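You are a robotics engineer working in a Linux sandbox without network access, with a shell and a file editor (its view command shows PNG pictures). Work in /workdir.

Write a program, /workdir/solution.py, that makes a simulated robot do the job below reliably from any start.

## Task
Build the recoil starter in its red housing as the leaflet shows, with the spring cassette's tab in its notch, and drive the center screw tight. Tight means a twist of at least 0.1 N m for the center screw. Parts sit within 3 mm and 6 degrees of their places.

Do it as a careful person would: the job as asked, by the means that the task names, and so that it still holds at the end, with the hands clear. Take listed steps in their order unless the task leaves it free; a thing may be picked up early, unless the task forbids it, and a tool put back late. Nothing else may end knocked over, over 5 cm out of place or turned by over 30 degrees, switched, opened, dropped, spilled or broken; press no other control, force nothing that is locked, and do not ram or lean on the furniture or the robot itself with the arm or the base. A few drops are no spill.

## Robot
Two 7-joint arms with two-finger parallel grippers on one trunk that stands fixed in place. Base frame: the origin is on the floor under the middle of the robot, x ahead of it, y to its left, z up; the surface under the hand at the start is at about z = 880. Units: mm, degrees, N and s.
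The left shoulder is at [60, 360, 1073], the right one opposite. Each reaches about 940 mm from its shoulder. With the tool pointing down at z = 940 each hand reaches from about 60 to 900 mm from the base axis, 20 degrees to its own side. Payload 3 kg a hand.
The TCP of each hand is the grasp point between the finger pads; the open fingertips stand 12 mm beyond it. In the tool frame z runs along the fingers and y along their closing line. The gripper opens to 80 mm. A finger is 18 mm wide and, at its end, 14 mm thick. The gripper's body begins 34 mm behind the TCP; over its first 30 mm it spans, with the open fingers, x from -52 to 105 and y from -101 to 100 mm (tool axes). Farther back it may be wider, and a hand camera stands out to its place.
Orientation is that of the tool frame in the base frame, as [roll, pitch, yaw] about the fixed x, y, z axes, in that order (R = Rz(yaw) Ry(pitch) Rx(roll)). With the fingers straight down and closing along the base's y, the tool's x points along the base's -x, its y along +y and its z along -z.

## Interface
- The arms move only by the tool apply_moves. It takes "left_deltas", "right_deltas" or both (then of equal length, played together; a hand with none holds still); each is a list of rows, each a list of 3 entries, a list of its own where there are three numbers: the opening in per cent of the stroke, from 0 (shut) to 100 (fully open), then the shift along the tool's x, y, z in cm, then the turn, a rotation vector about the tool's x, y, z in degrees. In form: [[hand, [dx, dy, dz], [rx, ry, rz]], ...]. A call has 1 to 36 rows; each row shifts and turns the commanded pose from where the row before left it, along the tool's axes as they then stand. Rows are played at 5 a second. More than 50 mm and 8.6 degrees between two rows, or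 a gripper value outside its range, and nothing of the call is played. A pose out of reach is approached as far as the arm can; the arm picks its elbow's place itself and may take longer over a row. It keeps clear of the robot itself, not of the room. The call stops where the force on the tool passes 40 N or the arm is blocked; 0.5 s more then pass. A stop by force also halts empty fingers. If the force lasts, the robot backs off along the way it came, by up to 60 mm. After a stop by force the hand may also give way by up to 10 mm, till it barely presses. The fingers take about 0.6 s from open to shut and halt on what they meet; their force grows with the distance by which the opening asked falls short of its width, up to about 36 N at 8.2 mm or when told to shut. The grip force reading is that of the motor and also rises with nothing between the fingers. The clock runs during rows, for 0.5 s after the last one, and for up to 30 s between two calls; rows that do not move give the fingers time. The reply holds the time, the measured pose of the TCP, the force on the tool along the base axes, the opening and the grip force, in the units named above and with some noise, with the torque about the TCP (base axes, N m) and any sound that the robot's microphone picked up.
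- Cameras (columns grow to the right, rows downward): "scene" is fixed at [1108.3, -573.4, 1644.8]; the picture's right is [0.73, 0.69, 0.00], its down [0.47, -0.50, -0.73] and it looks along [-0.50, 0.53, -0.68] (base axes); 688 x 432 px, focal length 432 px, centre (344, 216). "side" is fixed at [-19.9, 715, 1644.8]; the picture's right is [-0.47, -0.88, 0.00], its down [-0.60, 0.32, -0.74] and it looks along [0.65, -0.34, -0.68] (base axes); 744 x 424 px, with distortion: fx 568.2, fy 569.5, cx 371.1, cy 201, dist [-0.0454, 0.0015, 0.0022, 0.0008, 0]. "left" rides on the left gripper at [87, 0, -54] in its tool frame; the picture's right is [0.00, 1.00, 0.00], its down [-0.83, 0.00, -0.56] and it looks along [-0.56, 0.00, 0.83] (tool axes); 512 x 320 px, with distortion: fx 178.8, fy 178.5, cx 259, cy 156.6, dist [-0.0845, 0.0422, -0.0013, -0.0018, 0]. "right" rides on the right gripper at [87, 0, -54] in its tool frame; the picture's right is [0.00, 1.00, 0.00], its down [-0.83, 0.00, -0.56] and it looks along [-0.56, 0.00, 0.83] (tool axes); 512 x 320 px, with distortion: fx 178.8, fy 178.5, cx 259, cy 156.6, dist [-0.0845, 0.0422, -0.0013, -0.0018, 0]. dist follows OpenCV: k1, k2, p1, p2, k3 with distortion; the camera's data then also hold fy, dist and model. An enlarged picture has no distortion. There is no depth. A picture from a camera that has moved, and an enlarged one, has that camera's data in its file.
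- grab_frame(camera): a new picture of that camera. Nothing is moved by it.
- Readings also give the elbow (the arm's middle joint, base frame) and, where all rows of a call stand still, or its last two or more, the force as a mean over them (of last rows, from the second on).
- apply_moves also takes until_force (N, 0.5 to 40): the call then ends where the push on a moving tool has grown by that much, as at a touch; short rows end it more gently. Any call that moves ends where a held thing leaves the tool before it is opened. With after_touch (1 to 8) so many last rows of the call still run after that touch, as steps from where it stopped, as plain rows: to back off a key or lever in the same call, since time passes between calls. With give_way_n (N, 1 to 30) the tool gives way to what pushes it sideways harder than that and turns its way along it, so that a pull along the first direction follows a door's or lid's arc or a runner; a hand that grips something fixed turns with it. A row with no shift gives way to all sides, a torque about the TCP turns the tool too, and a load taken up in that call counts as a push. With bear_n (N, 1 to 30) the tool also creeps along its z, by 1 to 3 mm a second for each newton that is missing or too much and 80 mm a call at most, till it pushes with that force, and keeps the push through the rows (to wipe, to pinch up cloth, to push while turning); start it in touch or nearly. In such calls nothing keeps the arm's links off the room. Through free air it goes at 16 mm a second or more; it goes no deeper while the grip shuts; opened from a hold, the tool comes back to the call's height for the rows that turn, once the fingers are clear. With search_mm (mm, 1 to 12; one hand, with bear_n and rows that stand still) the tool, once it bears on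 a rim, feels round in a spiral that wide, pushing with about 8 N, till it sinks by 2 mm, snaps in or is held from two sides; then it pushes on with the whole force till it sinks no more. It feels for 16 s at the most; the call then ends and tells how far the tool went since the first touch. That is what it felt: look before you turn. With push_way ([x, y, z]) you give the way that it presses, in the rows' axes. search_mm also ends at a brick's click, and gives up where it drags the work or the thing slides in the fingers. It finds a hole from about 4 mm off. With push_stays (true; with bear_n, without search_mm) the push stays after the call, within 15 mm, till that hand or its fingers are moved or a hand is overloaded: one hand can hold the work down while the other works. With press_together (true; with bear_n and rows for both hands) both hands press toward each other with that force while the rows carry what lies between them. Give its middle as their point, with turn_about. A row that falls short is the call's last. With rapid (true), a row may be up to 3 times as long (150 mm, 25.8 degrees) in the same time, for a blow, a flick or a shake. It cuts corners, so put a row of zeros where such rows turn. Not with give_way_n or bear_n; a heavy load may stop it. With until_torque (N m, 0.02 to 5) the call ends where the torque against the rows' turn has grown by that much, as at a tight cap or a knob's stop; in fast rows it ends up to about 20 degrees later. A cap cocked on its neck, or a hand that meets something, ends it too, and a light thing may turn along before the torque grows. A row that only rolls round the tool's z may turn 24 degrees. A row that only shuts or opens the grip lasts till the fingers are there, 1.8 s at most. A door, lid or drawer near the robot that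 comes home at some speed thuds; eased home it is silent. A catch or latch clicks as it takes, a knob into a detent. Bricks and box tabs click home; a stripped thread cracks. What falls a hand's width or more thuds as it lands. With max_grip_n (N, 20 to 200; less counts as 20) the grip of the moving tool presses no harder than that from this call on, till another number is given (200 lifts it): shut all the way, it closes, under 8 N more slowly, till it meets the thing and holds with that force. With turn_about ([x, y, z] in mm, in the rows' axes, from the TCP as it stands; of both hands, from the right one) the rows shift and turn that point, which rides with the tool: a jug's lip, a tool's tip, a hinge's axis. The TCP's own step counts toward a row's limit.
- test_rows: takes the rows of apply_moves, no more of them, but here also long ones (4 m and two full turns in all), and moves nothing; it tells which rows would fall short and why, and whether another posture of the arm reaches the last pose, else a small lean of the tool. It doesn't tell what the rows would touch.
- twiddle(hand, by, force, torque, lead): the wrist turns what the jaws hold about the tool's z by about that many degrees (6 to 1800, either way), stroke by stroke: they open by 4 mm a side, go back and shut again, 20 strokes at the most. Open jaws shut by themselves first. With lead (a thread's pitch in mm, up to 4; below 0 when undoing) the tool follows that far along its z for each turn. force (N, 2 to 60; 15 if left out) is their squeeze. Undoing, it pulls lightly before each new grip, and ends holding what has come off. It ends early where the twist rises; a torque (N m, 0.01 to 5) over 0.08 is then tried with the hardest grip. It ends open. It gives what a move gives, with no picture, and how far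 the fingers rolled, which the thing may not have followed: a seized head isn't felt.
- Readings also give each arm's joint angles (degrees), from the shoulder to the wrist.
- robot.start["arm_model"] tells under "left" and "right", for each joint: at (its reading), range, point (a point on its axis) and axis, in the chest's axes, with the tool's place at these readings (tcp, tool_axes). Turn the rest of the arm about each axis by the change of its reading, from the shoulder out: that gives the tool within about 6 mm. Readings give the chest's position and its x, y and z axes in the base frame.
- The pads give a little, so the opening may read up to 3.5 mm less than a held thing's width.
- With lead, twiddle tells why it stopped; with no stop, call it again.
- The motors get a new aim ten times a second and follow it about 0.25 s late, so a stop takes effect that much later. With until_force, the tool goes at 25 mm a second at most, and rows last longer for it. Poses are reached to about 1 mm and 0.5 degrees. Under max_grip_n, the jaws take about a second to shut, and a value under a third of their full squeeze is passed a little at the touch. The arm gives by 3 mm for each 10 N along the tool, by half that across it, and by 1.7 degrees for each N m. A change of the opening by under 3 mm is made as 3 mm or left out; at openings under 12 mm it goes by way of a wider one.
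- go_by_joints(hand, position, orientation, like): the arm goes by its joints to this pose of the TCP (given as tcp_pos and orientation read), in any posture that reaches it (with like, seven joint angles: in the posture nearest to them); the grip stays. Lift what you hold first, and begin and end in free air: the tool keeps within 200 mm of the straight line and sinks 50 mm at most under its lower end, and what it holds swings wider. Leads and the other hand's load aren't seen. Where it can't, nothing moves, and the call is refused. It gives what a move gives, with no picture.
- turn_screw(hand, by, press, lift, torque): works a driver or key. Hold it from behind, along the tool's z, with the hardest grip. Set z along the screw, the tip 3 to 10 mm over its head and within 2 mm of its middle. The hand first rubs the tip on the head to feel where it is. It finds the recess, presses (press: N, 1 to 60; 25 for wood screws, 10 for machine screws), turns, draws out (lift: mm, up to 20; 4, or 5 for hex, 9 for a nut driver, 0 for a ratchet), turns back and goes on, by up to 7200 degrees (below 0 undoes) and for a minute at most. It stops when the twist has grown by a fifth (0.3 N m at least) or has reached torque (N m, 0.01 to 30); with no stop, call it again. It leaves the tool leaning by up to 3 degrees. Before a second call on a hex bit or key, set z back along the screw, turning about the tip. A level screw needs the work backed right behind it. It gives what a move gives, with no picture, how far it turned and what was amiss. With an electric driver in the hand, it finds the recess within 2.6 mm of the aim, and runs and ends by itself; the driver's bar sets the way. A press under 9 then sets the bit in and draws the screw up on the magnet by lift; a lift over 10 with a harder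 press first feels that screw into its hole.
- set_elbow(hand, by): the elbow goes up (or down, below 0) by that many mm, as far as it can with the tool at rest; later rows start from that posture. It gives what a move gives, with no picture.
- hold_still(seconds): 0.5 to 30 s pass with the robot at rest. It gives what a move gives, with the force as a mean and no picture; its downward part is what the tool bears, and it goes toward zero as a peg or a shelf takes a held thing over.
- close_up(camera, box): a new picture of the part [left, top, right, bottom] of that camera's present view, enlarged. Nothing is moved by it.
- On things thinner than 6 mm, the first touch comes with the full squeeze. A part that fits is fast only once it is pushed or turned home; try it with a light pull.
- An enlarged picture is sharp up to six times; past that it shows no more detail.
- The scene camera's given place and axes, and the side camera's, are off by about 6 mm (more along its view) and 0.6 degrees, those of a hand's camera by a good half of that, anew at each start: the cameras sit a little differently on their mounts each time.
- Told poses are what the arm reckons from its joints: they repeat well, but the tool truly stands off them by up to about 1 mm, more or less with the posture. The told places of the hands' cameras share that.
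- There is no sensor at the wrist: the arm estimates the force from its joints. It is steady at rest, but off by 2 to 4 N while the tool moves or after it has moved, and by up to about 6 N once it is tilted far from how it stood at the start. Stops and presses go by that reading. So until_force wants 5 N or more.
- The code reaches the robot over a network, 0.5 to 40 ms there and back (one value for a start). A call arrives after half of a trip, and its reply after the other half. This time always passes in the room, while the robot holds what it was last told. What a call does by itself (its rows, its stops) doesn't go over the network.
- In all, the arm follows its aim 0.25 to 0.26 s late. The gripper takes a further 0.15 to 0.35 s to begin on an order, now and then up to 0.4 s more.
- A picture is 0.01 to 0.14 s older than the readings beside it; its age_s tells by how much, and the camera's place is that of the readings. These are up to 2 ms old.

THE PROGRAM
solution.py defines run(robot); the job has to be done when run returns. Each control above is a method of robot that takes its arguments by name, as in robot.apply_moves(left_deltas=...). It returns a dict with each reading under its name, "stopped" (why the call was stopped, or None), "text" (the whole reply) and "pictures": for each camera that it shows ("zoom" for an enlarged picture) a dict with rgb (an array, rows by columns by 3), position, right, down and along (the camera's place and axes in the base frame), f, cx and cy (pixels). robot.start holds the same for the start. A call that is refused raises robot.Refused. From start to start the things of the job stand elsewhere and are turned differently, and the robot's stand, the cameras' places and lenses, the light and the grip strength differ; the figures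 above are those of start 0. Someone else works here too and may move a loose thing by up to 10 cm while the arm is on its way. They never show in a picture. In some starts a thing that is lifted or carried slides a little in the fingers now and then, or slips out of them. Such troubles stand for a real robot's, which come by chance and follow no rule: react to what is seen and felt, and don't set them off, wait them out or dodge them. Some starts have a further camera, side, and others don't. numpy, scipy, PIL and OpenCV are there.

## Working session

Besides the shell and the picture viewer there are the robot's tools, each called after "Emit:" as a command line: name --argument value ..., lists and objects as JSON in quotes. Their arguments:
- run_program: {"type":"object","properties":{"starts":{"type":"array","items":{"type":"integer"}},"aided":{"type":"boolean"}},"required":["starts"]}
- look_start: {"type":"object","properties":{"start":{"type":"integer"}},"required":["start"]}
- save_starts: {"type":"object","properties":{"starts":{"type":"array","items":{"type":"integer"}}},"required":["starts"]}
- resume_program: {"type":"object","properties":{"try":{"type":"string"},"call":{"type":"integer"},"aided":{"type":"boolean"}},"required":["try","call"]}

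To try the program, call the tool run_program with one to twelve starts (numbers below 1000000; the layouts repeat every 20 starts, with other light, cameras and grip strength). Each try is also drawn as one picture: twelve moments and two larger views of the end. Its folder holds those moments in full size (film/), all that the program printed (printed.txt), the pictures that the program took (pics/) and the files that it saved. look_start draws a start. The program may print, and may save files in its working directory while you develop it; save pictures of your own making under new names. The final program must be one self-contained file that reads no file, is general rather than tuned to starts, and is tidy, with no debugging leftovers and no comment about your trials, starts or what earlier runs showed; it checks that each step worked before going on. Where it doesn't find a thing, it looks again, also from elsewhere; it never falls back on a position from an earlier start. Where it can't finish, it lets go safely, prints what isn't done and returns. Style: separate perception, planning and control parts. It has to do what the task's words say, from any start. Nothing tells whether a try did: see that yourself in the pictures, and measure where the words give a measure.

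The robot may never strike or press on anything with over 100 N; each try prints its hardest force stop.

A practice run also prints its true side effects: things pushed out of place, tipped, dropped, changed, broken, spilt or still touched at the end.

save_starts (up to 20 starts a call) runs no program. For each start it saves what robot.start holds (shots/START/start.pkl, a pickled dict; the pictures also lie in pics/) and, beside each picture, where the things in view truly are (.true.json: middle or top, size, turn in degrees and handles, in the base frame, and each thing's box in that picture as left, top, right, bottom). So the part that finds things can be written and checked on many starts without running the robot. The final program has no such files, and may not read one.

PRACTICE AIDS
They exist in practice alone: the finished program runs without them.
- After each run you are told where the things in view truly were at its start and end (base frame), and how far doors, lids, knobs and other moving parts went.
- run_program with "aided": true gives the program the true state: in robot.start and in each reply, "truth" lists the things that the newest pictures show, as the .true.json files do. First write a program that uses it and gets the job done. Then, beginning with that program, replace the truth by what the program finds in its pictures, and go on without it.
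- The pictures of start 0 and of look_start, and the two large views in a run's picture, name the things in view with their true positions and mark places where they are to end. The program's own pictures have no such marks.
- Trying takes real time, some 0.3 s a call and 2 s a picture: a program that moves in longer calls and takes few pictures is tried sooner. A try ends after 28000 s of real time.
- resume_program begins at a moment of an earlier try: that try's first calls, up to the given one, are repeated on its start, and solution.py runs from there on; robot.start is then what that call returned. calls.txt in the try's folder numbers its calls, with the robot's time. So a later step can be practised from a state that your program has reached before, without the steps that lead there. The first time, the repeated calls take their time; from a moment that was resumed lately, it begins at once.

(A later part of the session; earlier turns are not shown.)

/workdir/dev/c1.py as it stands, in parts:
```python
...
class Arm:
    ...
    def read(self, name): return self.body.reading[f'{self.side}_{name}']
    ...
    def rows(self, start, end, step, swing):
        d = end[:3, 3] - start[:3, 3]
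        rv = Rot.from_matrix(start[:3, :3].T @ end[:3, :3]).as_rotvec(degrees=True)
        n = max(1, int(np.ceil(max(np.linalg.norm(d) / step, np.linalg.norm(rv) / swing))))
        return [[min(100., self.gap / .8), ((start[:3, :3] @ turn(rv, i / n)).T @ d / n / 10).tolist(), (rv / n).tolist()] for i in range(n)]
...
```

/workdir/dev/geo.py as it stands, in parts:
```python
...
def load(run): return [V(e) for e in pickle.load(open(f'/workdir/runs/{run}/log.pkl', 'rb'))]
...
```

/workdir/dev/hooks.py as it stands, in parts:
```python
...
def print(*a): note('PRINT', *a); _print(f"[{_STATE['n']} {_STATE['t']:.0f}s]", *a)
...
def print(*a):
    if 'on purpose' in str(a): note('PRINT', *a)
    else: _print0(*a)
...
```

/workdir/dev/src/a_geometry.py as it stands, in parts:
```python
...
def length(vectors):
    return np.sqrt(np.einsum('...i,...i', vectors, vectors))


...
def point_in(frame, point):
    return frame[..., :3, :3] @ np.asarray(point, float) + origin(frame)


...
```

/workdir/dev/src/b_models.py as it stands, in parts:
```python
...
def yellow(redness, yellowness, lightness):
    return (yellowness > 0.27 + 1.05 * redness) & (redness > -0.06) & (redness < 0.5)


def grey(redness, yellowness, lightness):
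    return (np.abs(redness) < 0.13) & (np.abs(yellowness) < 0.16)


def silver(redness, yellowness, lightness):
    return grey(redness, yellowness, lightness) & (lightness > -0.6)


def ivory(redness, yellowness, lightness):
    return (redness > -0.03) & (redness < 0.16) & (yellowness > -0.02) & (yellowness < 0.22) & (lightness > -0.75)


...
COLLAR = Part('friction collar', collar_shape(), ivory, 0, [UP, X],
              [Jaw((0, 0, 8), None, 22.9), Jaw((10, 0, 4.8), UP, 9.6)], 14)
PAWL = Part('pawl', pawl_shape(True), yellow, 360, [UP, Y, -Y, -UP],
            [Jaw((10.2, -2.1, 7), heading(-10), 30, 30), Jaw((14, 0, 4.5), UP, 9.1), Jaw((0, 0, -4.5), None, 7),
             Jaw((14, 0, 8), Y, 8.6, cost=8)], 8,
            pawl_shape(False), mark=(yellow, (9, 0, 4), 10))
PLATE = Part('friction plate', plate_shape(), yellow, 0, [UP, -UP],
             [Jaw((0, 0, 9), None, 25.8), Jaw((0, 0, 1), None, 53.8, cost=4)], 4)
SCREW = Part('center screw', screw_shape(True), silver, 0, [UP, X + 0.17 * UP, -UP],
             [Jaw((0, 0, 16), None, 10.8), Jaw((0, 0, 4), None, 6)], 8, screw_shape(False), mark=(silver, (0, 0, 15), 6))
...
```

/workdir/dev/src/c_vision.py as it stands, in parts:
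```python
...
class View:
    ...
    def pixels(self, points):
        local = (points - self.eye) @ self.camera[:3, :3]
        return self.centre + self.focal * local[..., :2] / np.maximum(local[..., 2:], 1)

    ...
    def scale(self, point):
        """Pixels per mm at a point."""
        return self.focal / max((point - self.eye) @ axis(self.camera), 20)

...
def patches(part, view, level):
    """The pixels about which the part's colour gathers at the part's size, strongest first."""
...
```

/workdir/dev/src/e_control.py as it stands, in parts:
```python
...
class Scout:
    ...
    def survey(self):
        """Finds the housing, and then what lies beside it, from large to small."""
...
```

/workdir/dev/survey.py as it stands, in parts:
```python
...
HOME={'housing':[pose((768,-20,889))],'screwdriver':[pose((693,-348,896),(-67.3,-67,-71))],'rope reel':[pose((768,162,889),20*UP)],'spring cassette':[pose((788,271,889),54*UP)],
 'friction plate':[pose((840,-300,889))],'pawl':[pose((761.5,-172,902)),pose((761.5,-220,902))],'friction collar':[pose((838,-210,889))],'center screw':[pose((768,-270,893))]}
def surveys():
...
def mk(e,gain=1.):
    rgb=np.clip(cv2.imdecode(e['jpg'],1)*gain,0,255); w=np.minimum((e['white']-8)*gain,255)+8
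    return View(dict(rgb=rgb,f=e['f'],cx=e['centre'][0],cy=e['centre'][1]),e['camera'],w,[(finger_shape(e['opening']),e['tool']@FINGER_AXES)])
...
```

View /tmp/m.png

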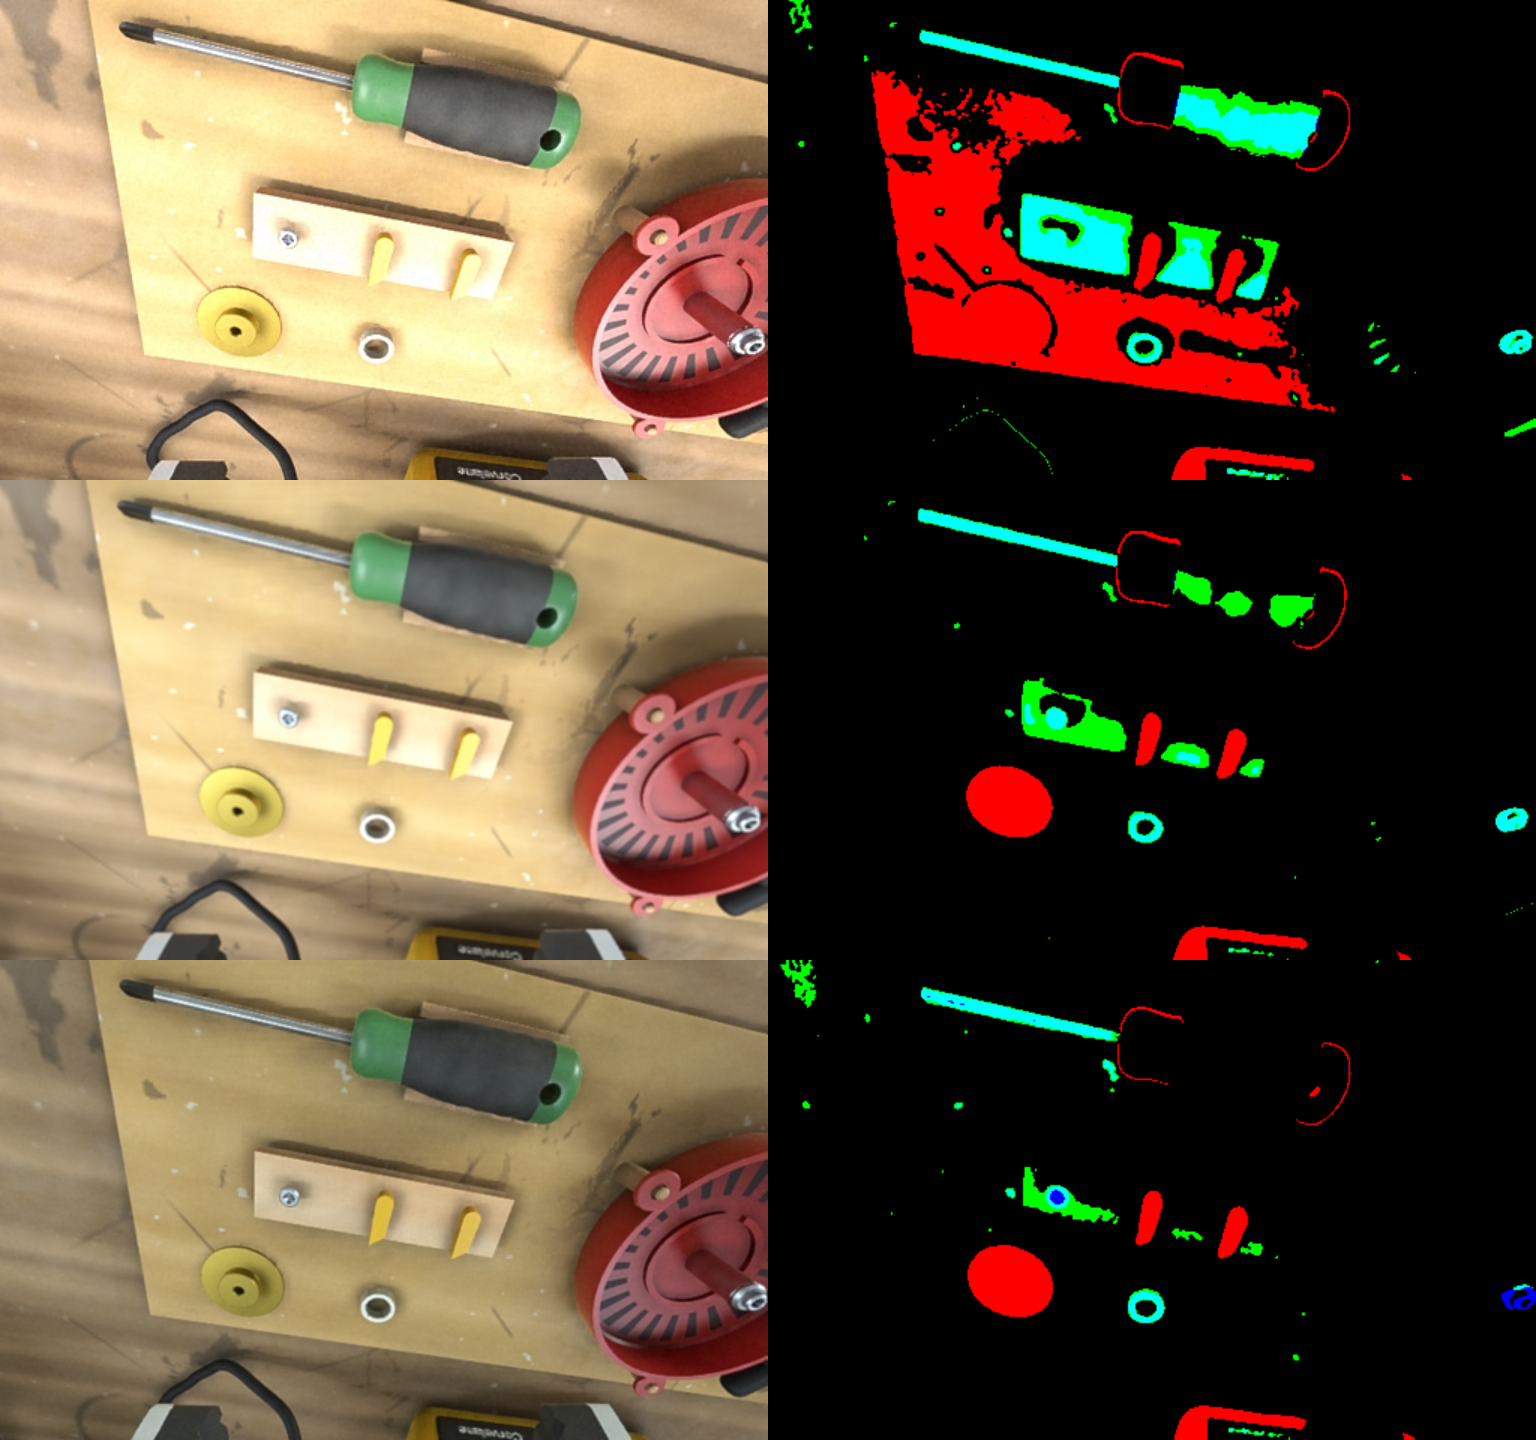

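```bash
cd /workdir; cat /tmp/s1.py; cat /tmp/s2.py; cat /tmp/g1.py; cat /tmp/g3.py; cat dev/par.py
```

```text
exec(open('/workdir/dev/survey.py').read())
rows=[]
for d in sorted(glob.glob('runs/0*_start*')):
    try: r=Run(d[5:]); r.views[5]['tags']
    except Exception: continue
    for k,f in enumerate(r.fits):
        if f['kind']!='identify' or f['support']<0.35: continue
        part,V,_,O=r.args(k); T=f['pose']; m=point_in(T,part.shape.middle)
        tr=[t for v in V for t in (v.e['truth'] or []) if part.name.split()[-1] in t['name'] and not (part is SCREW and 'driver' in t['name'])]
        home=min(difference(H,T)[0] for H in HOME[part.name])<4
        if home: lab='home'
        elif V[0].e['truth'] is None: continue
        else:
            dist=min([length(m-np.array(t['centre'])) for t in tr],default=999)
            lab='true' if dist<max(6,part.shape.radius/3) else 'false' if dist>part.shape.radius+10 else 'near'
        if lab=='home' and not part.small and k%3: continue
        s=part.at_rest(T); fits=[track(s,[v],T,O,(1,1,.5,.5)) for v in V]
        sup=[x.support for x in fits]
        lk=[likeness(s,x.pose[None],v,.35)[0] for x,v in zip(fits,V)]
        lc=[likeness(s,x.pose[None],v,.35,part.colour)[0] for x,v in zip(fits,V)]
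        ch=[likeness(s,shifted(x.pose,(heading(np.arange(0,360,45))*2.5)@v.camera[:3,:3].T),v,.35).mean() for x,v in zip(fits,V)]
        dis=length(point_in(fits[0].pose,part.shape.middle)-point_in(fits[1].pose,part.shape.middle))
        rows.append(dict(run=r.name,k=k,part=part.name,lab=lab,sup=sup,lk=lk,lc=lc,ch=ch,dis=dis,odd=oddness(part,T,O+ground(O)),awry=awry(part,T),tilt=tilt_of(T),at=m))
pickle.dump(rows,open('/tmp/rows.pkl','wb')); print(len(rows))
import pickle,numpy as np
R=pickle.load(open('/tmp/rows.pkl','rb'))
stats={'sup':lambda r:np.mean(r['sup']),'minsup':lambda r:min(r['sup']),'lk':lambda r:np.mean(r['lk']),'lc':lambda r:np.mean(r['lc']),'lk-ch':lambda r:np.mean(r['lk'])-np.mean(r['ch']),'ch':lambda r:np.mean(r['ch']),'dis':lambda r:r['dis']}
for p in sorted({r['part'] for r in R}):
    for lab in ('home','true','false'):
        L=[r for r in R if r['part']==p and r['lab']==lab]
        if L: print(p[-8:].ljust(8),lab.ljust(5),str(len(L)).rjust(3),' '.join('%s %.2f/%.2f/%.2f'%(n,*np.percentile([f(r) for r in L],[0,50,100])) for n,f in stats.items()))
exec(open('/workdir/dev/dropset.py').read())
for r,part,truth,G,F in cases():
    O=r.args(F[0])[3]; t=time.time()
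    g=guess(part,r.view(G[0]),880,O,ground(O))
    print(r.name,part.name[-8:],G[0],[(int(miss(part,f,truth)[0]),int(tilt_of(f)),round(float(s),2)) for f,s in g[:3]],'tilt',[t for _,_,t in truth],'%.1f'%(time.time()-t))
exec(open('/workdir/dev/dropset.py').read())
def ground(O):
    H=[f for s,f in O if s is HOUSING.shape]
    return [(s,levelled(H[0])) for s in (JOB_BOARD,TABLE)] if H else []
for r,part,truth,G,F in cases(sys.argv[1]):
  for k in F[:3]:
    part,views,frame,O=r.args(k); t=time.time(); f=identify(part,views,frame,O,ground(O)); o=r.fits[k]
    print(r.name[1:3]+'_'+r.name[9:],k,part.name[-4:],[t for _,_,t in truth],'old %d/%d° %.2f'%(miss(part,o['pose'],truth)[0],tilt_of(o['pose']),o['support']),
     '| new %d/%d° %.2f odd %.2f'%(miss(part,f.pose,truth)[0],tilt_of(f.pose),f.support,oddness(part,f.pose,O+ground(O))),'%.0fs'%(time.time()-t),flush=True)
# parametric models for offline tuning
D0=dict(fx=8.74,fx2=8.74,fd=9.33,fo=14.17,ft=9.45,fz=-5.6,fs=8.03,fsz=-5.8,fz2=-5.6,
 vz=5,ro=75.5,ri=72,rz=33,vi=42,vo=65,vw=3.25,er=82,ea=10,ez=33,gi=29,go=32.3,gz=8.5,sp=4.8,sh=2.9,spz=52,pr=8,pc=6.8,pz=48,
 cr=28,ci=25,cj=10,cb=8.6,cz=10,cz2=10,tw=4.3,tl=38,tz=10,
 fr=58,fh=13,hr=28.5,hz=23,br=8.3,pr2=3.7,hx=8,hy=18.6,
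 ko=11.5,ki=8.3,kz=10,kt=11,kb=8.9,
 wr=4.5,wh=9,wtx=25.5,wty=-4.5,wcx=19.3,wcy=3.5,wp=3.3,wl=8,
 lr=27,lz=2,lh=13,lt=11,lo=3.6,
 sr=5,sz=14,st=18,ss=2.9,sc=4.6)
def S_finger(d,opening):
    return finger_shape(opening)
    solids, edges = finger_shape(opening).solids, []
    for side in (-1, 1):
        at=lambda x,out,z:(side*(opening/2+out),z,x)
        for a,b,n in (((d['fx'],d['fd'],-5.6),(d['fx'],d['fd'],8.5),12),((d['fx'],d['fo'],-5.6),(d['fx'],d['fo'],8.5),8),((d['fx'],1.5,d['ft']),(d['fx'],13,d['ft']),10),
                      ((d['fx'],1,d['fz']),(d['fx'],7.5,d['fz']),5),((d['fx'],d['fs'],d['fsz']),(-d['fx2'],d['fs'],d['fsz']),10),((-d['fx2'],.5,d['fz2']),(-d['fx2'],7,d['fz2']),6)):
            edges.append(line(at(*a),at(*b),n))
    return Shape(solids,edges)
def S_housing(d):
    post,spigot=Round(d['pr'],5,d['pz']-1.3),Round(5,46,d['spz']-.3)
    ears=[heading(a)[:2]*d['er'] for a in (0,120,240)]
    solids=[Round(d['ro'],0,5),Round(d['ro'],5,d['rz'],d['ri']),Round(d['go'],5,d['gz'],d['gi']),post,spigot]+[Round(d['ea'],29,d['ez'],centre=e) for e in ears]+[Round(3.5,0,38,centre=e) for e in ears]
    edges=[circle(d['ro'],d['rz'],60),circle(d['ri'],d['rz'],60,(-1,1)),circle(d['gi'],d['gz'],24,(-1,1),arc=(-165,165)),circle(d['go'],d['gz'],24,arc=(-165,165)),circle(d['sp'],d['spz'],16),circle(d['sh'],d['spz'],12,(-1,1))]
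    edges+=[circle(d['ea'],d['ez'],10,centre=e,arc=(a-100,a+100)) for e,a in zip(ears,(0,120,240))]
    for a in range(0,360,15):
        edges+=[line(heading(a+s*d['vw'])*d['vi']+d['vz']*UP,heading(a+s*d['vw'])*d['vo']+d['vz']*UP,2) for s in(-1,1)]+[circle(d[k],d['vz'],1,(0,1),arc=(a-1,a+1)) for k in('vi','vo')]
    return Shape(solids,edges,[(post,8)])
def S_cassette(d):
    body=Round(d['cr'],0,min(d['cz'],d['cz2'])-.5,d['cb']); tab=box((-d['tl'],-26),(-d['tw'],d['tw']),(0,d['tz']))
    return Shape([body,tab],[circle(d['cr'],d['cz'],40),circle(d['cr'],0,30,(1,-1)),circle(d['ci'],d['cz2'],50,(0,1)),circle(d['cj'],d['cz2'],20,(0,1)),outline(tab,d['tz'],1,1.6,(0,2,3)),upright(tab,0,3),upright(tab,3,3)],[(body,4)])
def S_reel(d):
    fl,hub=Round(d['fr'],0,d['fh'],8.3),Round(d['hr'],d['fh'],d['hz'],d['br'])
    return Shape([fl,hub],[circle(d['fr'],d['fh'],80),circle(d['hr'],d['hz'],40),circle(d['br'],d['hz'],20,(-1,1))]+[circle(d['pr2'],d['hz'],16,(-1,1),(s*d['hx'],s*d['hy'])) for s in(-1,1)])
def S_collar(d):
    b=Round(d['ko'],0,d['kz']-.4,d['ki']); 
    return Shape([b],[circle(d['kt'],d['kz'],32),circle(d['kb'],d['kz'],28,(-1,1)),circle(d['ko'],0.3,32,(1,-1)),circle(d['ki'],.3,24,(-1,-1))],[(b,6)])
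def S_pawl(d):
    r=d['wr']; nose,pin=Round(r,0,d['wh']),Round(d['wp'],-d['wl'],0)
    blade=Prism([(0,-r),(d['wtx'],d['wty']),(d['wcx'],d['wcy']),(0,r)],0,d['wh'])
    return Shape([nose,blade,pin],[circle(r,d['wh'],10,arc=(90,270)),circle(r,0,10,(1,-1),arc=(90,270)),circle(d['wp'],-d['wl'],14,(1,-1)),upright(blade,1,6),upright(blade,2,4)]+[line([*blade.corners[k],z],[*blade.corners[k+1],z],n,[*blade.normals[k],0],s*UP) for z,s in((0,-1),(d['wh'],1)) for k,n in((0,12),(1,6),(2,10))],[(nose,6),(pin,6)])
def S_plate(d):
    disc,hub=Round(d['lr'],0,d['lz']-.4),Round(d['lh'],d['lz'],d['lt']-.3,d['lo'])
    return Shape([disc,hub],[circle(d['lr'],d['lz']-.4,60),circle(d['lh'],d['lt'],36),circle(d['lo'],d['lt'],16,(-1,1))],[(hub,4)])
def S_screw(d):
    head,shank=Round(d['sr'],d['sz'],d['st']-.4),Round(d['ss'],0,d['sz'])
    return Shape([head,shank],[circle(d['sc'],d['st'],24),circle(d['sr'],d['sz'],24,(1,-1)),circle(d['ss'],0.3,14,(1,-1))],[(head,4),(shank,10)])
B=dict(finger=S_finger,housing=S_housing,cassette=S_cassette,reel=S_reel,collar=S_collar,pawl=S_pawl,plate=S_plate,screw=S_screw)
KEYS=dict(finger='',housing='vz ro ri rz vi vo vw er ea ez gi go gz sp sh spz pr',cassette='cr ci cj cz cz2 tw tl tz',reel='fr fh hr hz br pr2 hx hy',collar='ko ki kz kt kb',pawl='wr wh wtx wty wcx wcy wp wl',plate='lr lz lh lt lo',screw='sr sz st ss sc')
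def ba(terms,cal,poses,slack,d,free,reaches,dsig=.4,vsig=None,verbose=True):
    """terms: (run, entry, kind, posekey, others); posekey None for fingers; poses[key] world"""
    cams=sorted({(t[0],t[1]['hand']) for t in terms}); keys=[k for k in poses if any(t[3]==k for t in terms)]
    grp=lambda t:(t[0],t[1]['hand'],tuple(np.round(origin(tool_of(t[1])))))
    gs=sorted({grp(t) for t in terms if t[2]!='finger'}) if vsig else []
    idx={}; n=0
    for k,m in [(c,6) for c in cams]+[(('p',k),6) for k in keys]+[(f,1) for f in free]+[(g,3) for g in gs]: idx[k]=n; n+=m
    P0={k:poses[k].copy() for k in keys}; d0=dict(d); off={g:np.zeros(3) for g in gs}
    views=[mkview(t[1],cal[t[0]]) for t in terms]
    for v in views: v.rgb=v.e['pic']['rgb']
    for reach in reaches:
        H=np.zeros((n,n)); b=np.zeros(n); cache={}; st={}
        def shapes(kind,o):
            k=(kind,o)
            if k not in cache:
                mk=(lambda dd:B[kind](dd,o)) if kind=='finger' else B[kind]
                cache[k]=(mk(d),{f:mk({**d,f:d[f]+.01}) for f in free if f in KEYS[kind].split()})
            return cache[k]
        for t,v in zip(terms,views):
            r,e,kind,pk,others=t; h=e['hand']; g=grp(t)
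            T=shifted(v.tool,off[g]) if g in off and kind!='finger' else v.tool
            v.camera=T@cal[r][h][0]; v.blinds=[] if kind=='finger' else [(v.blinds[0][0],T@FINGER_AXES)]
            s,ds=shapes(kind,e['last'][h+'_opening'] if kind=='finger' else 0); F=T@FINGER_AXES if kind=='finger' else poses[pk]
            eye=point_in(inverse(F),v.eye); p,tg,fc=(a[0] for a in s.contours(eye[None])); W=placed(F,p)
            oth=[(o,poses[k] if not isinstance(k,np.ndarray) else k) for o,k in others]
            keep=fc&v.within(v.pixels(W),4)&~s.hides(p,eye)&v.unblocked(W,oth)
            if keep.sum()<3: continue
            W=W[keep]; px=v.pixels(W); nn=unit(v.pixels(W+.1*tg[keep]@F[:3,:3].T)-px)[:,::-1]*[1,-1]
            span=max(2,round(reach*v.scale(point_in(F,s.middle)))); m,w=v.nearest_edges(px,nn,span)
            st.setdefault(kind,[]).append(np.abs(m[w>.3])); w=w/(1+(m/max(.6,span/4))**2)
            pull=np.c_[nn*v.focal,-np.sum(nn*(px-v.centre),1)]@v.camera[:3,:3].T/((W-v.eye)@axis(v.camera))[:,None]
            cols=[];J=[]
            Rc=v.camera[:3,:3]; J+=[-pull@Rc,-np.radians(np.cross(W-v.eye,pull))@Rc]; cols+=list(range(idx[r,h],idx[r,h]+6))
            if kind!='finger':
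                J+=[pull@F[:3,:3],np.radians(np.cross(W-origin(F),pull))@F[:3,:3]]; cols+=list(range(idx['p',pk],idx['p',pk]+6))
                if g in off: J+=[-pull]; cols+=list(range(idx[g],idx[g]+3))
            for f,s2 in ds.items(): J.append(np.sum((s2.contours(eye[None])[0][0]-p)[keep]@F[:3,:3].T*pull,1)[:,None]/.01); cols.append(idx[f])
            J=np.hstack(J); H[np.ix_(cols,cols)]+=J.T*w@J; b[cols]+=J.T@(w*m)
        def prior(i,x,sg):
            sg=np.maximum(sg,1e-3)+0*x; k=np.arange(i,i+len(x)); H[k,k]+=sg**-2.; b[k]-=x/sg**2
        for r,h in cams: prior(idx[r,h],vec(inverse(MOUNT)@cal[r][h][0]),np.array([5,5,5,.3,.3,.3]))
        for k in keys: prior(idx['p',k],vec(inverse(P0[k])@poses[k]),np.array(slack[k],float))
        for f in free: prior(idx[f],np.array([d[f]-d0[f]]),dsig)
        for g in gs: prior(idx[g],off[g],vsig)
        x=np.linalg.solve(H,b)
        for r,h in cams: i=idx[r,h]; cal[r][h]=(cal[r][h][0]@pose(x[i:i+3],x[i+3:i+6]),cal[r][h][1])
        for k in keys: i=idx['p',k]; poses[k]=poses[k]@pose(x[i:i+3],x[i+3:i+6])
        for f in free: d[f]+=x[idx[f]]
        for g in gs: off[g]=off[g]+x[idx[g]:idx[g]+3]
    if verbose: print({k:np.median(np.concatenate(a)).round(2) for k,a in st.items()},{f:round(float(d[f]),2) for f in free})
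    return views,off
```

```bash
cd /workdir; cat > /tmp/s3.py <<'E'
import pickle,numpy as np
R=pickle.load(open('/tmp/rows.pkl','rb'))
m=lambda r,k:np.mean(r[k])
pen=lambda r:min(r['awry'],20)/200+r['odd']
stats={'sup':lambda r:m(r,'sup')-pen(r),'sup+lc':lambda r:(m(r,'sup')+m(r,'lc'))/2-pen(r),'sup+lk-ch':lambda r:(m(r,'sup')+m(r,'lk')-m(r,'ch'))/2-pen(r),'sup-ch':lambda r:m(r,'sup')-m(r,'ch')-pen(r)}
for p in sorted({r['part'] for r in R}):
    for lab in ('home','true','false'):
        L=[r for r in R if r['part']==p and r['lab']==lab]
        q=[0,10,50] if lab!='false' else [50,90,100]
        if L: print(p[-8:].ljust(8),lab.ljust(5),str(len(L)).rjust(3),' '.join('%s %.2f/%.2f/%.2f'%(n,*np.percentile([f(r) for r in L],q)) for n,f in stats.items()))
for r in R:
    if r['lab']=='false' and stats['sup'](r)>.55 or r['lab'] in('home','true') and stats['sup'](r)<.68 and r['part'] in('friction collar','center screw'): print(r['run'],r['k'],r['part'][-6:],r['lab'],r['at'].round(),int(r['tilt']),*[np.round(m(r,k),2) for k in('sup','lk','lc','ch','dis','odd')])
E
python3 /tmp/s3.py
```

```text
er screw home   42 sup 0.82/0.87/0.92 sup+lc 0.62/0.67/0.71 sup+lk-ch 0.60/0.65/0.70 sup-ch 0.68/0.72/0.77
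er screw true   12 sup 0.66/0.74/0.80 sup+lc 0.50/0.50/0.57 sup+lk-ch 0.48/0.52/0.56 sup-ch 0.50/0.56/0.61
er screw false  43 sup 0.39/0.62/0.70 sup+lc 0.27/0.41/0.54 sup+lk-ch 0.25/0.39/0.54 sup-ch 0.25/0.45/0.49
n collar home   50 sup 0.65/0.79/0.86 sup+lc 0.53/0.62/0.71 sup+lk-ch 0.47/0.58/0.63 sup-ch 0.41/0.48/0.56
n collar true    7 sup 0.62/0.73/0.86 sup+lc 0.57/0.60/0.65 sup+lk-ch 0.46/0.53/0.62 sup-ch 0.33/0.42/0.56
n collar false 125 sup 0.41/0.60/0.66 sup+lc 0.33/0.46/0.51 sup+lk-ch 0.26/0.42/0.49 sup-ch 0.25/0.50/0.57
on plate home    5 sup 0.80/0.82/0.88 sup+lc 0.71/0.71/0.75 sup+lk-ch 0.60/0.62/0.69 sup-ch 0.58/0.60/0.67
on plate true    5 sup 0.76/0.77/0.80 sup+lc 0.66/0.67/0.69 sup+lk-ch 0.59/0.60/0.63 sup-ch 0.58/0.58/0.59
housing  home    6 sup 0.91/0.91/0.92 sup+lc 0.71/0.71/0.72 sup+lk-ch 0.60/0.60/0.62 sup-ch 0.56/0.56/0.57
pawl     home   94 sup 0.88/0.97/0.99 sup+lc 0.71/0.76/0.84 sup+lk-ch 0.70/0.75/0.77 sup-ch 0.74/0.80/0.83
pawl     true   48 sup 0.31/0.89/0.93 sup+lc 0.23/0.70/0.77 sup+lk-ch 0.19/0.65/0.67 sup-ch 0.17/0.69/0.73
pawl     false  11 sup 0.46/0.60/0.65 sup+lc 0.36/0.50/0.50 sup+lk-ch 0.28/0.36/0.40 sup-ch 0.23/0.38/0.39
ope reel home   10 sup 0.76/0.82/0.91 sup+lc 0.74/0.79/0.83 sup+lk-ch 0.61/0.66/0.72 sup-ch 0.50/0.55/0.66
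ope reel true   12 sup 0.54/0.70/0.81 sup+lc 0.45/0.49/0.71 sup+lk-ch 0.34/0.37/0.61 sup-ch 0.32/0.43/0.59
ope reel false   7 sup 0.22/0.32/0.39 sup+lc 0.10/0.21/0.25 sup+lk-ch -0.00/0.11/0.11 sup-ch -0.02/0.03/0.04
ewdriver home    9 sup 0.73/0.76/0.80 sup+lc 0.66/0.68/0.70 sup+lk-ch 0.45/0.48/0.51 sup-ch 0.28/0.32/0.35
ewdriver true   42 sup 0.78/0.78/0.82 sup+lc 0.69/0.69/0.71 sup+lk-ch 0.50/0.51/0.53 sup-ch 0.36/0.38/0.41
ewdriver false   6 sup 0.86/0.89/0.91 sup+lc 0.74/0.77/0.78 sup+lk-ch 0.55/0.56/0.57 sup-ch 0.43/0.45/0.45
cassette home    9 sup 0.72/0.73/0.74 sup+lc 0.62/0.63/0.65 sup+lk-ch 0.47/0.48/0.49 sup-ch 0.23/0.28/0.32
cassette true   39 sup 0.59/0.64/0.74 sup+lc 0.57/0.59/0.68 sup+lk-ch 0.35/0.41/0.48 sup-ch 0.09/0.18/0.26
cassette false  12 sup 0.29/0.69/0.74 sup+lc 0.18/0.60/0.66 sup+lk-ch 0.11/0.45/0.50 sup-ch 0.10/0.31/0.43
017_start11 18 pawl false [938. -57. 891.] 67 0.75 0.51 0.46 0.26 1.94 0.0
017_start12 12 collar false [ 689. -324.  897.] 118 0.72 0.64 0.28 0.34 2.01 0.04
017_start12 15 pawl false [940. -67. 889.] 69 0.7 0.51 0.5 0.29 1.01 0.0
018_start13 26  screw false [759. 251. 905.] 0 0.61 0.33 0.21 0.16 3.92 0.0
018_start15 39 ssette false [833. 253. 895.] 0 0.74 0.7 0.59 0.44 0.89 0.0
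018_start15 152 driver false [ 691. -244.  903.] 86 0.88 0.68 0.63 0.45 2.13 0.0
018_start16 35  screw false [761. -20. 940.] 80 0.61 0.26 0.15 0.16 2.63 0.0
018_start16 132 driver false [ 690. -244.  902.] 86 0.75 0.64 0.59 0.46 0.49 0.0
018_start17 119 driver false [ 694. -250.  902.] 87 0.86 0.67 0.62 0.43 3.64 0.0
018_start17 135 driver false [ 693. -245.  901.] 87 0.91 0.69 0.65 0.46 4.69 0.0
018_start18 57 ssette false [792. 217. 905.] 23 0.8 0.7 0.64 0.39 0.51 0.0
018_start18 146 driver false [ 692. -245.  906.] 87 0.85 0.68 0.65 0.44 4.61 0.0
021_start24 26  screw false [756. 251. 906.] 0 0.63 0.31 0.23 0.17 2.05 0.0
022_start23 143  screw false [677. 263. 886.] 0 0.65 0.58 0.43 0.16 5.5 0.0
026_start100 26  screw false [759. 252. 905.] 0 0.63 0.32 0.12 0.18 0.89 0.0
027_start100 48 ssette false [663. 250. 908.] 120 0.79 0.51 0.51 0.17 3.87 0.1
027_start104 26  screw false [769. 249. 901.] 80 0.62 0.31 0.25 0.22 5.03 0.0
031_start106 291 collar true [799. -76. 926.] 44 0.72 0.68 0.63 0.28 1.38 0.0
031_start106 722  screw true [ 769. -154.  907.] 72 0.7 0.5 0.38 0.16 5.51 0.0
031_start106 929 driver false [941. -90. 948.] 111 0.79 0.33 0.3 0.14 0.26 0.1
031_start107 237 collar home [ 838. -210.  893.] 0 0.65 0.54 0.42 0.24 1.3 0.0
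031_start107 258 collar false [679. 248. 900.] 55 0.75 0.46 0.41 0.09 0.71 0.0
031_start107 393  screw false [784. 256. 893.] 0 0.7 0.3 0.22 0.24 5.27 0.0
031_start107 597 collar false [678. 233. 900.] 51 0.76 0.46 0.4 0.14 0.32 0.0
031_start107 718 collar false [675. 237. 904.] 52 0.67 0.45 0.42 0.12 2.81 0.0
031_start107 760 collar false [665. 238. 903.] 126 0.68 0.42 0.39 0.14 0.32 0.0
031_start107 992 collar false [667. 236. 902.] 120 0.75 0.55 0.48 0.12 3.02 0.0
031_start107 1091 collar false [667. 248. 903.] 120 0.69 0.38 0.35 0.09 0.18 0.0
031_start107 1385 collar false [667. 233. 901.] 124 0.69 0.47 0.41 0.12 2.29 0.0
031_start107 1490 collar false [675. 240. 905.] 52 0.66 0.39 0.36 0.11 0.22 0.0
031_start107 1973 collar false [654. 232. 919.] 126 0.75 0.43 0.41 0.11 2.35 0.1
031_start107 2634 collar false [675. 249. 904.] 52 0.71 0.41 0.36 0.09 6.27 0.0
031_start107 2718 collar false [666. 250. 903.] 125 0.68 0.39 0.36 0.1 0.43 0.0
031_start107 3013 collar false [666. 239. 903.] 124 0.72 0.45 0.4 0.12 3.23 0.0
031_start107 3085 collar false [679. 242. 899.] 52 0.72 0.44 0.41 0.13 4.79 0.0
031_start107 3163 collar false [664. 249. 904.] 126 0.68 0.4 0.37 0.11 4.48 0.0
031_start107 3374 collar false [667. 238. 901.] 125 0.68 0.48 0.41 0.13 4.57 0.0
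031_start107 3473 collar false [680. 255. 898.] 52 0.74 0.37 0.33 0.08 3.15 0.03
031_start107 3515 collar false [675. 248. 903.] 50 0.68 0.41 0.38 0.11 2.1 0.0
031_start107 3698 collar false [667. 236. 902.] 118 0.75 0.54 0.47 0.12 2.82 0.0
031_start107 3720 collar false [668. 235. 901.] 119 0.72 0.54 0.49 0.12 2.82 0.0
031_start107 3792 collar false [676. 248. 902.] 52 0.69 0.39 0.36 0.08 2.46 0.0
031_start107 3876 collar false [673. 244. 904.] 49 0.66 0.4 0.36 0.11 1.53 0.0
031_start107 4549 collar false [669. 234. 899.] 122 0.72 0.49 0.45 0.1 1.03 0.02
031_start107 4571 collar false [679. 238. 898.] 50 0.73 0.53 0.45 0.11 5.2 0.02
031_start107 4676 collar false [675. 246. 905.] 53 0.69 0.37 0.32 0.09 0.27 0.0
031_start107 5295 collar false [675. 237. 903.] 51 0.74 0.42 0.4 0.13 6.53 0.0
031_start107 5836 collar false [690. 408. 891.] 126 0.7 0.49 0.49 0.15 0.49 0.0
031_start107 5899 collar false [664. 250. 904.] 126 0.69 0.38 0.35 0.11 0.25 0.0
```

```bash
cd /workdir; cat > /tmp/a.py <<'E'
exec(open('/workdir/dev/survey.py').read())
S=surveys()
def deep_yellow(r,y,l): return yellow(r,y,l)*np.clip((y-1.05*r-0.2)/0.4,0,1)
def cool(r,y,l): return silver(r,y,l)*np.exp(-np.maximum(y,0)*12)
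def cool2(r,y,l): return grey(r,y,l)*np.exp(-np.maximum(y+r,0)*10)*(l>-1)
def pale(r,y,l): return ivory(r,y,l)*np.exp(-np.maximum(y+r-.1,0)*8)
def rank(part,colour,v,T):
    old=part.mark; part.mark=(colour,*old[1:]); P=patches(part,v,890); part.mark=old
    m=point_in(T,old[1]); d=length(P-v.pixels(m))/v.scale(m) if len(P) else np.zeros(0)
    k=np.nonzero(d<max(5,old[2]*.6))[0]
    return k[0] if len(k) else 99
for part,cols in ((PAWL,(yellow,deep_yellow)),(PLATE,(yellow,deep_yellow)),(SCREW,(silver,cool,cool2)),(COLLAR,(ivory,pale))):
  for c in cols:
    out=[]
    for g in (.6,1,1.25,1.5):
        R=[rank(part,c,mk(S[n]['wide'][1],g),T) for n in S for T in HOME[part.name]]
        out.append(f'g{g}: >9:{sum(r>9 for r in R)} max {max([r for r in R if r<10])} mean {np.mean([r for r in R if r<10]):.1f}')
    print(part.name[-6:],c.__name__,' | '.join(out))
E
OMP_NUM_THREADS=1 python3 /tmp/a.py
```

```text
pawl yellow g0.6: >9:1 max 7 mean 2.1 | g1: >9:1 max 7 mean 1.9 | g1.25: >9:3 max 8 mean 2.3 | g1.5: >9:27 max 9 mean 4.7
pawl deep_yellow g0.6: >9:0 max 5 mean 3.1 | g1: >9:0 max 5 mean 3.4 | g1.25: >9:2 max 5 mean 2.8 | g1.5: >9:7 max 7 mean 2.5
 plate yellow g0.6: >9:0 max 1 mean 0.0 | g1: >9:0 max 1 mean 0.0 | g1.25: >9:3 max 1 mean 0.0 | g1.5: >9:12 max 1 mean 0.3
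 plate deep_yellow g0.6: >9:0 max 0 mean 0.0 | g1: >9:0 max 0 mean 0.0 | g1.25: >9:0 max 0 mean 0.0 | g1.5: >9:0 max 0 mean 0.0
 screw silver g0.6: >9:2 max 6 mean 0.5 | g1: >9:2 max 4 mean 0.4 | g1.25: >9:8 max 5 mean 0.6 | g1.5: >9:24 max 1 mean 1.0
 screw cool g0.6: >9:0 max 3 mean 0.5 | g1: >9:0 max 3 mean 0.5 | g1.25: >9:2 max 2 mean 0.6 | g1.5: >9:12 max 6 mean 1.7
 screw cool2 g0.6: >9:0 max 2 mean 0.6 | g1: >9:0 max 2 mean 0.6 | g1.25: >9:0 max 9 mean 1.3 | g1.5: >9:12 max 4 mean 2.0
collar ivory g0.6: >9:0 max 7 mean 3.6 | g1: >9:0 max 6 mean 3.1 | g1.25: >9:2 max 8 mean 4.0 | g1.5: >9:8 max 9 mean 5.8
collar pale g0.6: >9:0 max 9 mean 4.4 | g1: >9:0 max 9 mean 4.4 | g1.25: >9:2 max 9 mean 3.8 | g1.5: >9:4 max 9 mean 6.0
```

```bash
cd /workdir; grep -n -B7 "stopped on its way" runs/031_start107/events.txt | cut -c1-230 | head -40; cat dev/brief.sh; cat dev/ev.sh
```

```text
1451-[530 955s]   #1363 track friction collar identify sup 0.42 [769.3, -33.7, 941.3, -27.0, 41.4, -143.8] d [-0.   0.1  0.1  0.1  0.1 -0. ] 0.1s
1452-[530 955s]   #1364 identify friction collar examine sup 0.26 [769.4, -33.8, 941.2, 43.7, -16.8, 132.0] d [-10.3 -10.3   3.4  40.3 -25.4  51.4] 3.8s
1453-[530 955s] DELIVERY friction collar ('right', 9.6, [16.5, 0.0, 4.8, 69.3, -69.3, -69.3], 'cost', 17.6, 'goal', [543.4, -0.1, 968.3, -27.5, -31.3, -87.3], 'twist', np.float64(15.0), 'ONWARD', ('left', 22.9, [-2.1, 0.0, 15.7, 0
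1454-[531 965s]    ! apply_moves ['right hand out of reach, approached as far as the arm can: row 12 (row 12: the arm would meet the other arm; short by 13.0 mm and ']
1455-[532 966s]    ! apply_moves ['right hand out of reach, approached as far as the arm can: row 2 (row 2: the arm would meet the other arm; short by 4.0 mm and 0.0']
1456-[533 967s]    ! apply_moves ['right hand out of reach, approached as far as the arm can: row 1 (row 1: the arm would meet the other arm; short by 15.0 mm and 5.']
1457-[535 969s]    ! apply_moves ['right hand out of reach, approached as far as the arm can: row 1 (row 1: the arm would meet the other arm; short by 15.0 mm and 5.']
1458:[537 972s] PRINT Trying again: the right hand was stopped on its way.
--
1922-[638 1184s]   #1824 track friction collar identify sup 0.06 [387.2, 35.7, 892.4, -125.0, -4.9, -125.0] d [ 0.1  0.6  0.   0.  -0.   0. ] 0.1s
1923-[638 1184s]   #1825 track friction collar identify sup 0.55 [386.4, 36.5, 893.1, -123.3, -1.9, -129.3] d [-0.7  1.5  0.7  0.2 -2.7 -2.7] 0.1s
1924-[638 1184s]   #1826 identify friction collar examine sup 0.31 [387.1, 35.0, 892.4, -125.0, -4.9, -125.0] d [ -3.8  -2.6   9.1 -52.4 -11.6   7.2] 4.1s
1925-[640 1190s]   guess friction collar 232 [([659.0, 469.0, 881.0], 30, 0.58), ([313.0, 417.0, 906.0], 90, 0.54), ([351.0, -12.0, 874.0], 90, 0.53)] 2.6s
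1926-[641 1197s]    ! apply_moves ['left hand out of reach, approached as far as the arm can: row 16 (row 16: joint 3, 7 at its end (1 is at the shoulder); short by 7']
1927-[643 1198s]    ! apply_moves ['left hand out of reach, approached as far as the arm can: row 1 (row 1: joint 3, 7 at its end (1 is at the shoulder); short by 9.0']
1928-[645 1200s]    ! apply_moves ['left hand out of reach, approached as far as the arm can: row 1 (row 1: joint 3, 7 at its end (1 is at the shoulder); short by 11.']
1929:[647 1203s] PRINT Trying again: the left hand was stopped on its way.
#!/bin/bash
# usage: brief.sh RUN : events after each drop, in short
awk '/DROPPED|PRINT/{f=1} f' /workdir/runs/$1/events.txt | grep -E "DROPPED|PRINT|PASSED|DELIVERY|HOMING|NUDGE|REMOVAL|DONE|Traceback|Error|SITS.*False|STROKE${3:+|$3}" | grep -v "on purpose" | sed -E "s/np.float64//g; s/'starter pawl', //g; s/\[[-0-9., ]{25,}\]//g; s/ +/ /g; s/Trying again: //; s/ , / /g; s/'goal', ,? ?'twist', //g; s/'//g; s/^\[([0-9]+) [0-9]+s\]/\1/; s/spring |rope |friction |center //g" | cut -c1-${2:-150}
ev () 
{ 
    awk -F'[[ ]' -v a=$2 -v b=$3 '$2>=a && $2<=b' runs/$1/events.txt | sed -E 's/stopped in row ([0-9]+) \((left|right) hand\): the force on the tool changed.*/touch row \1/; s/ +/ /g' | cut -c1-170
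}
```

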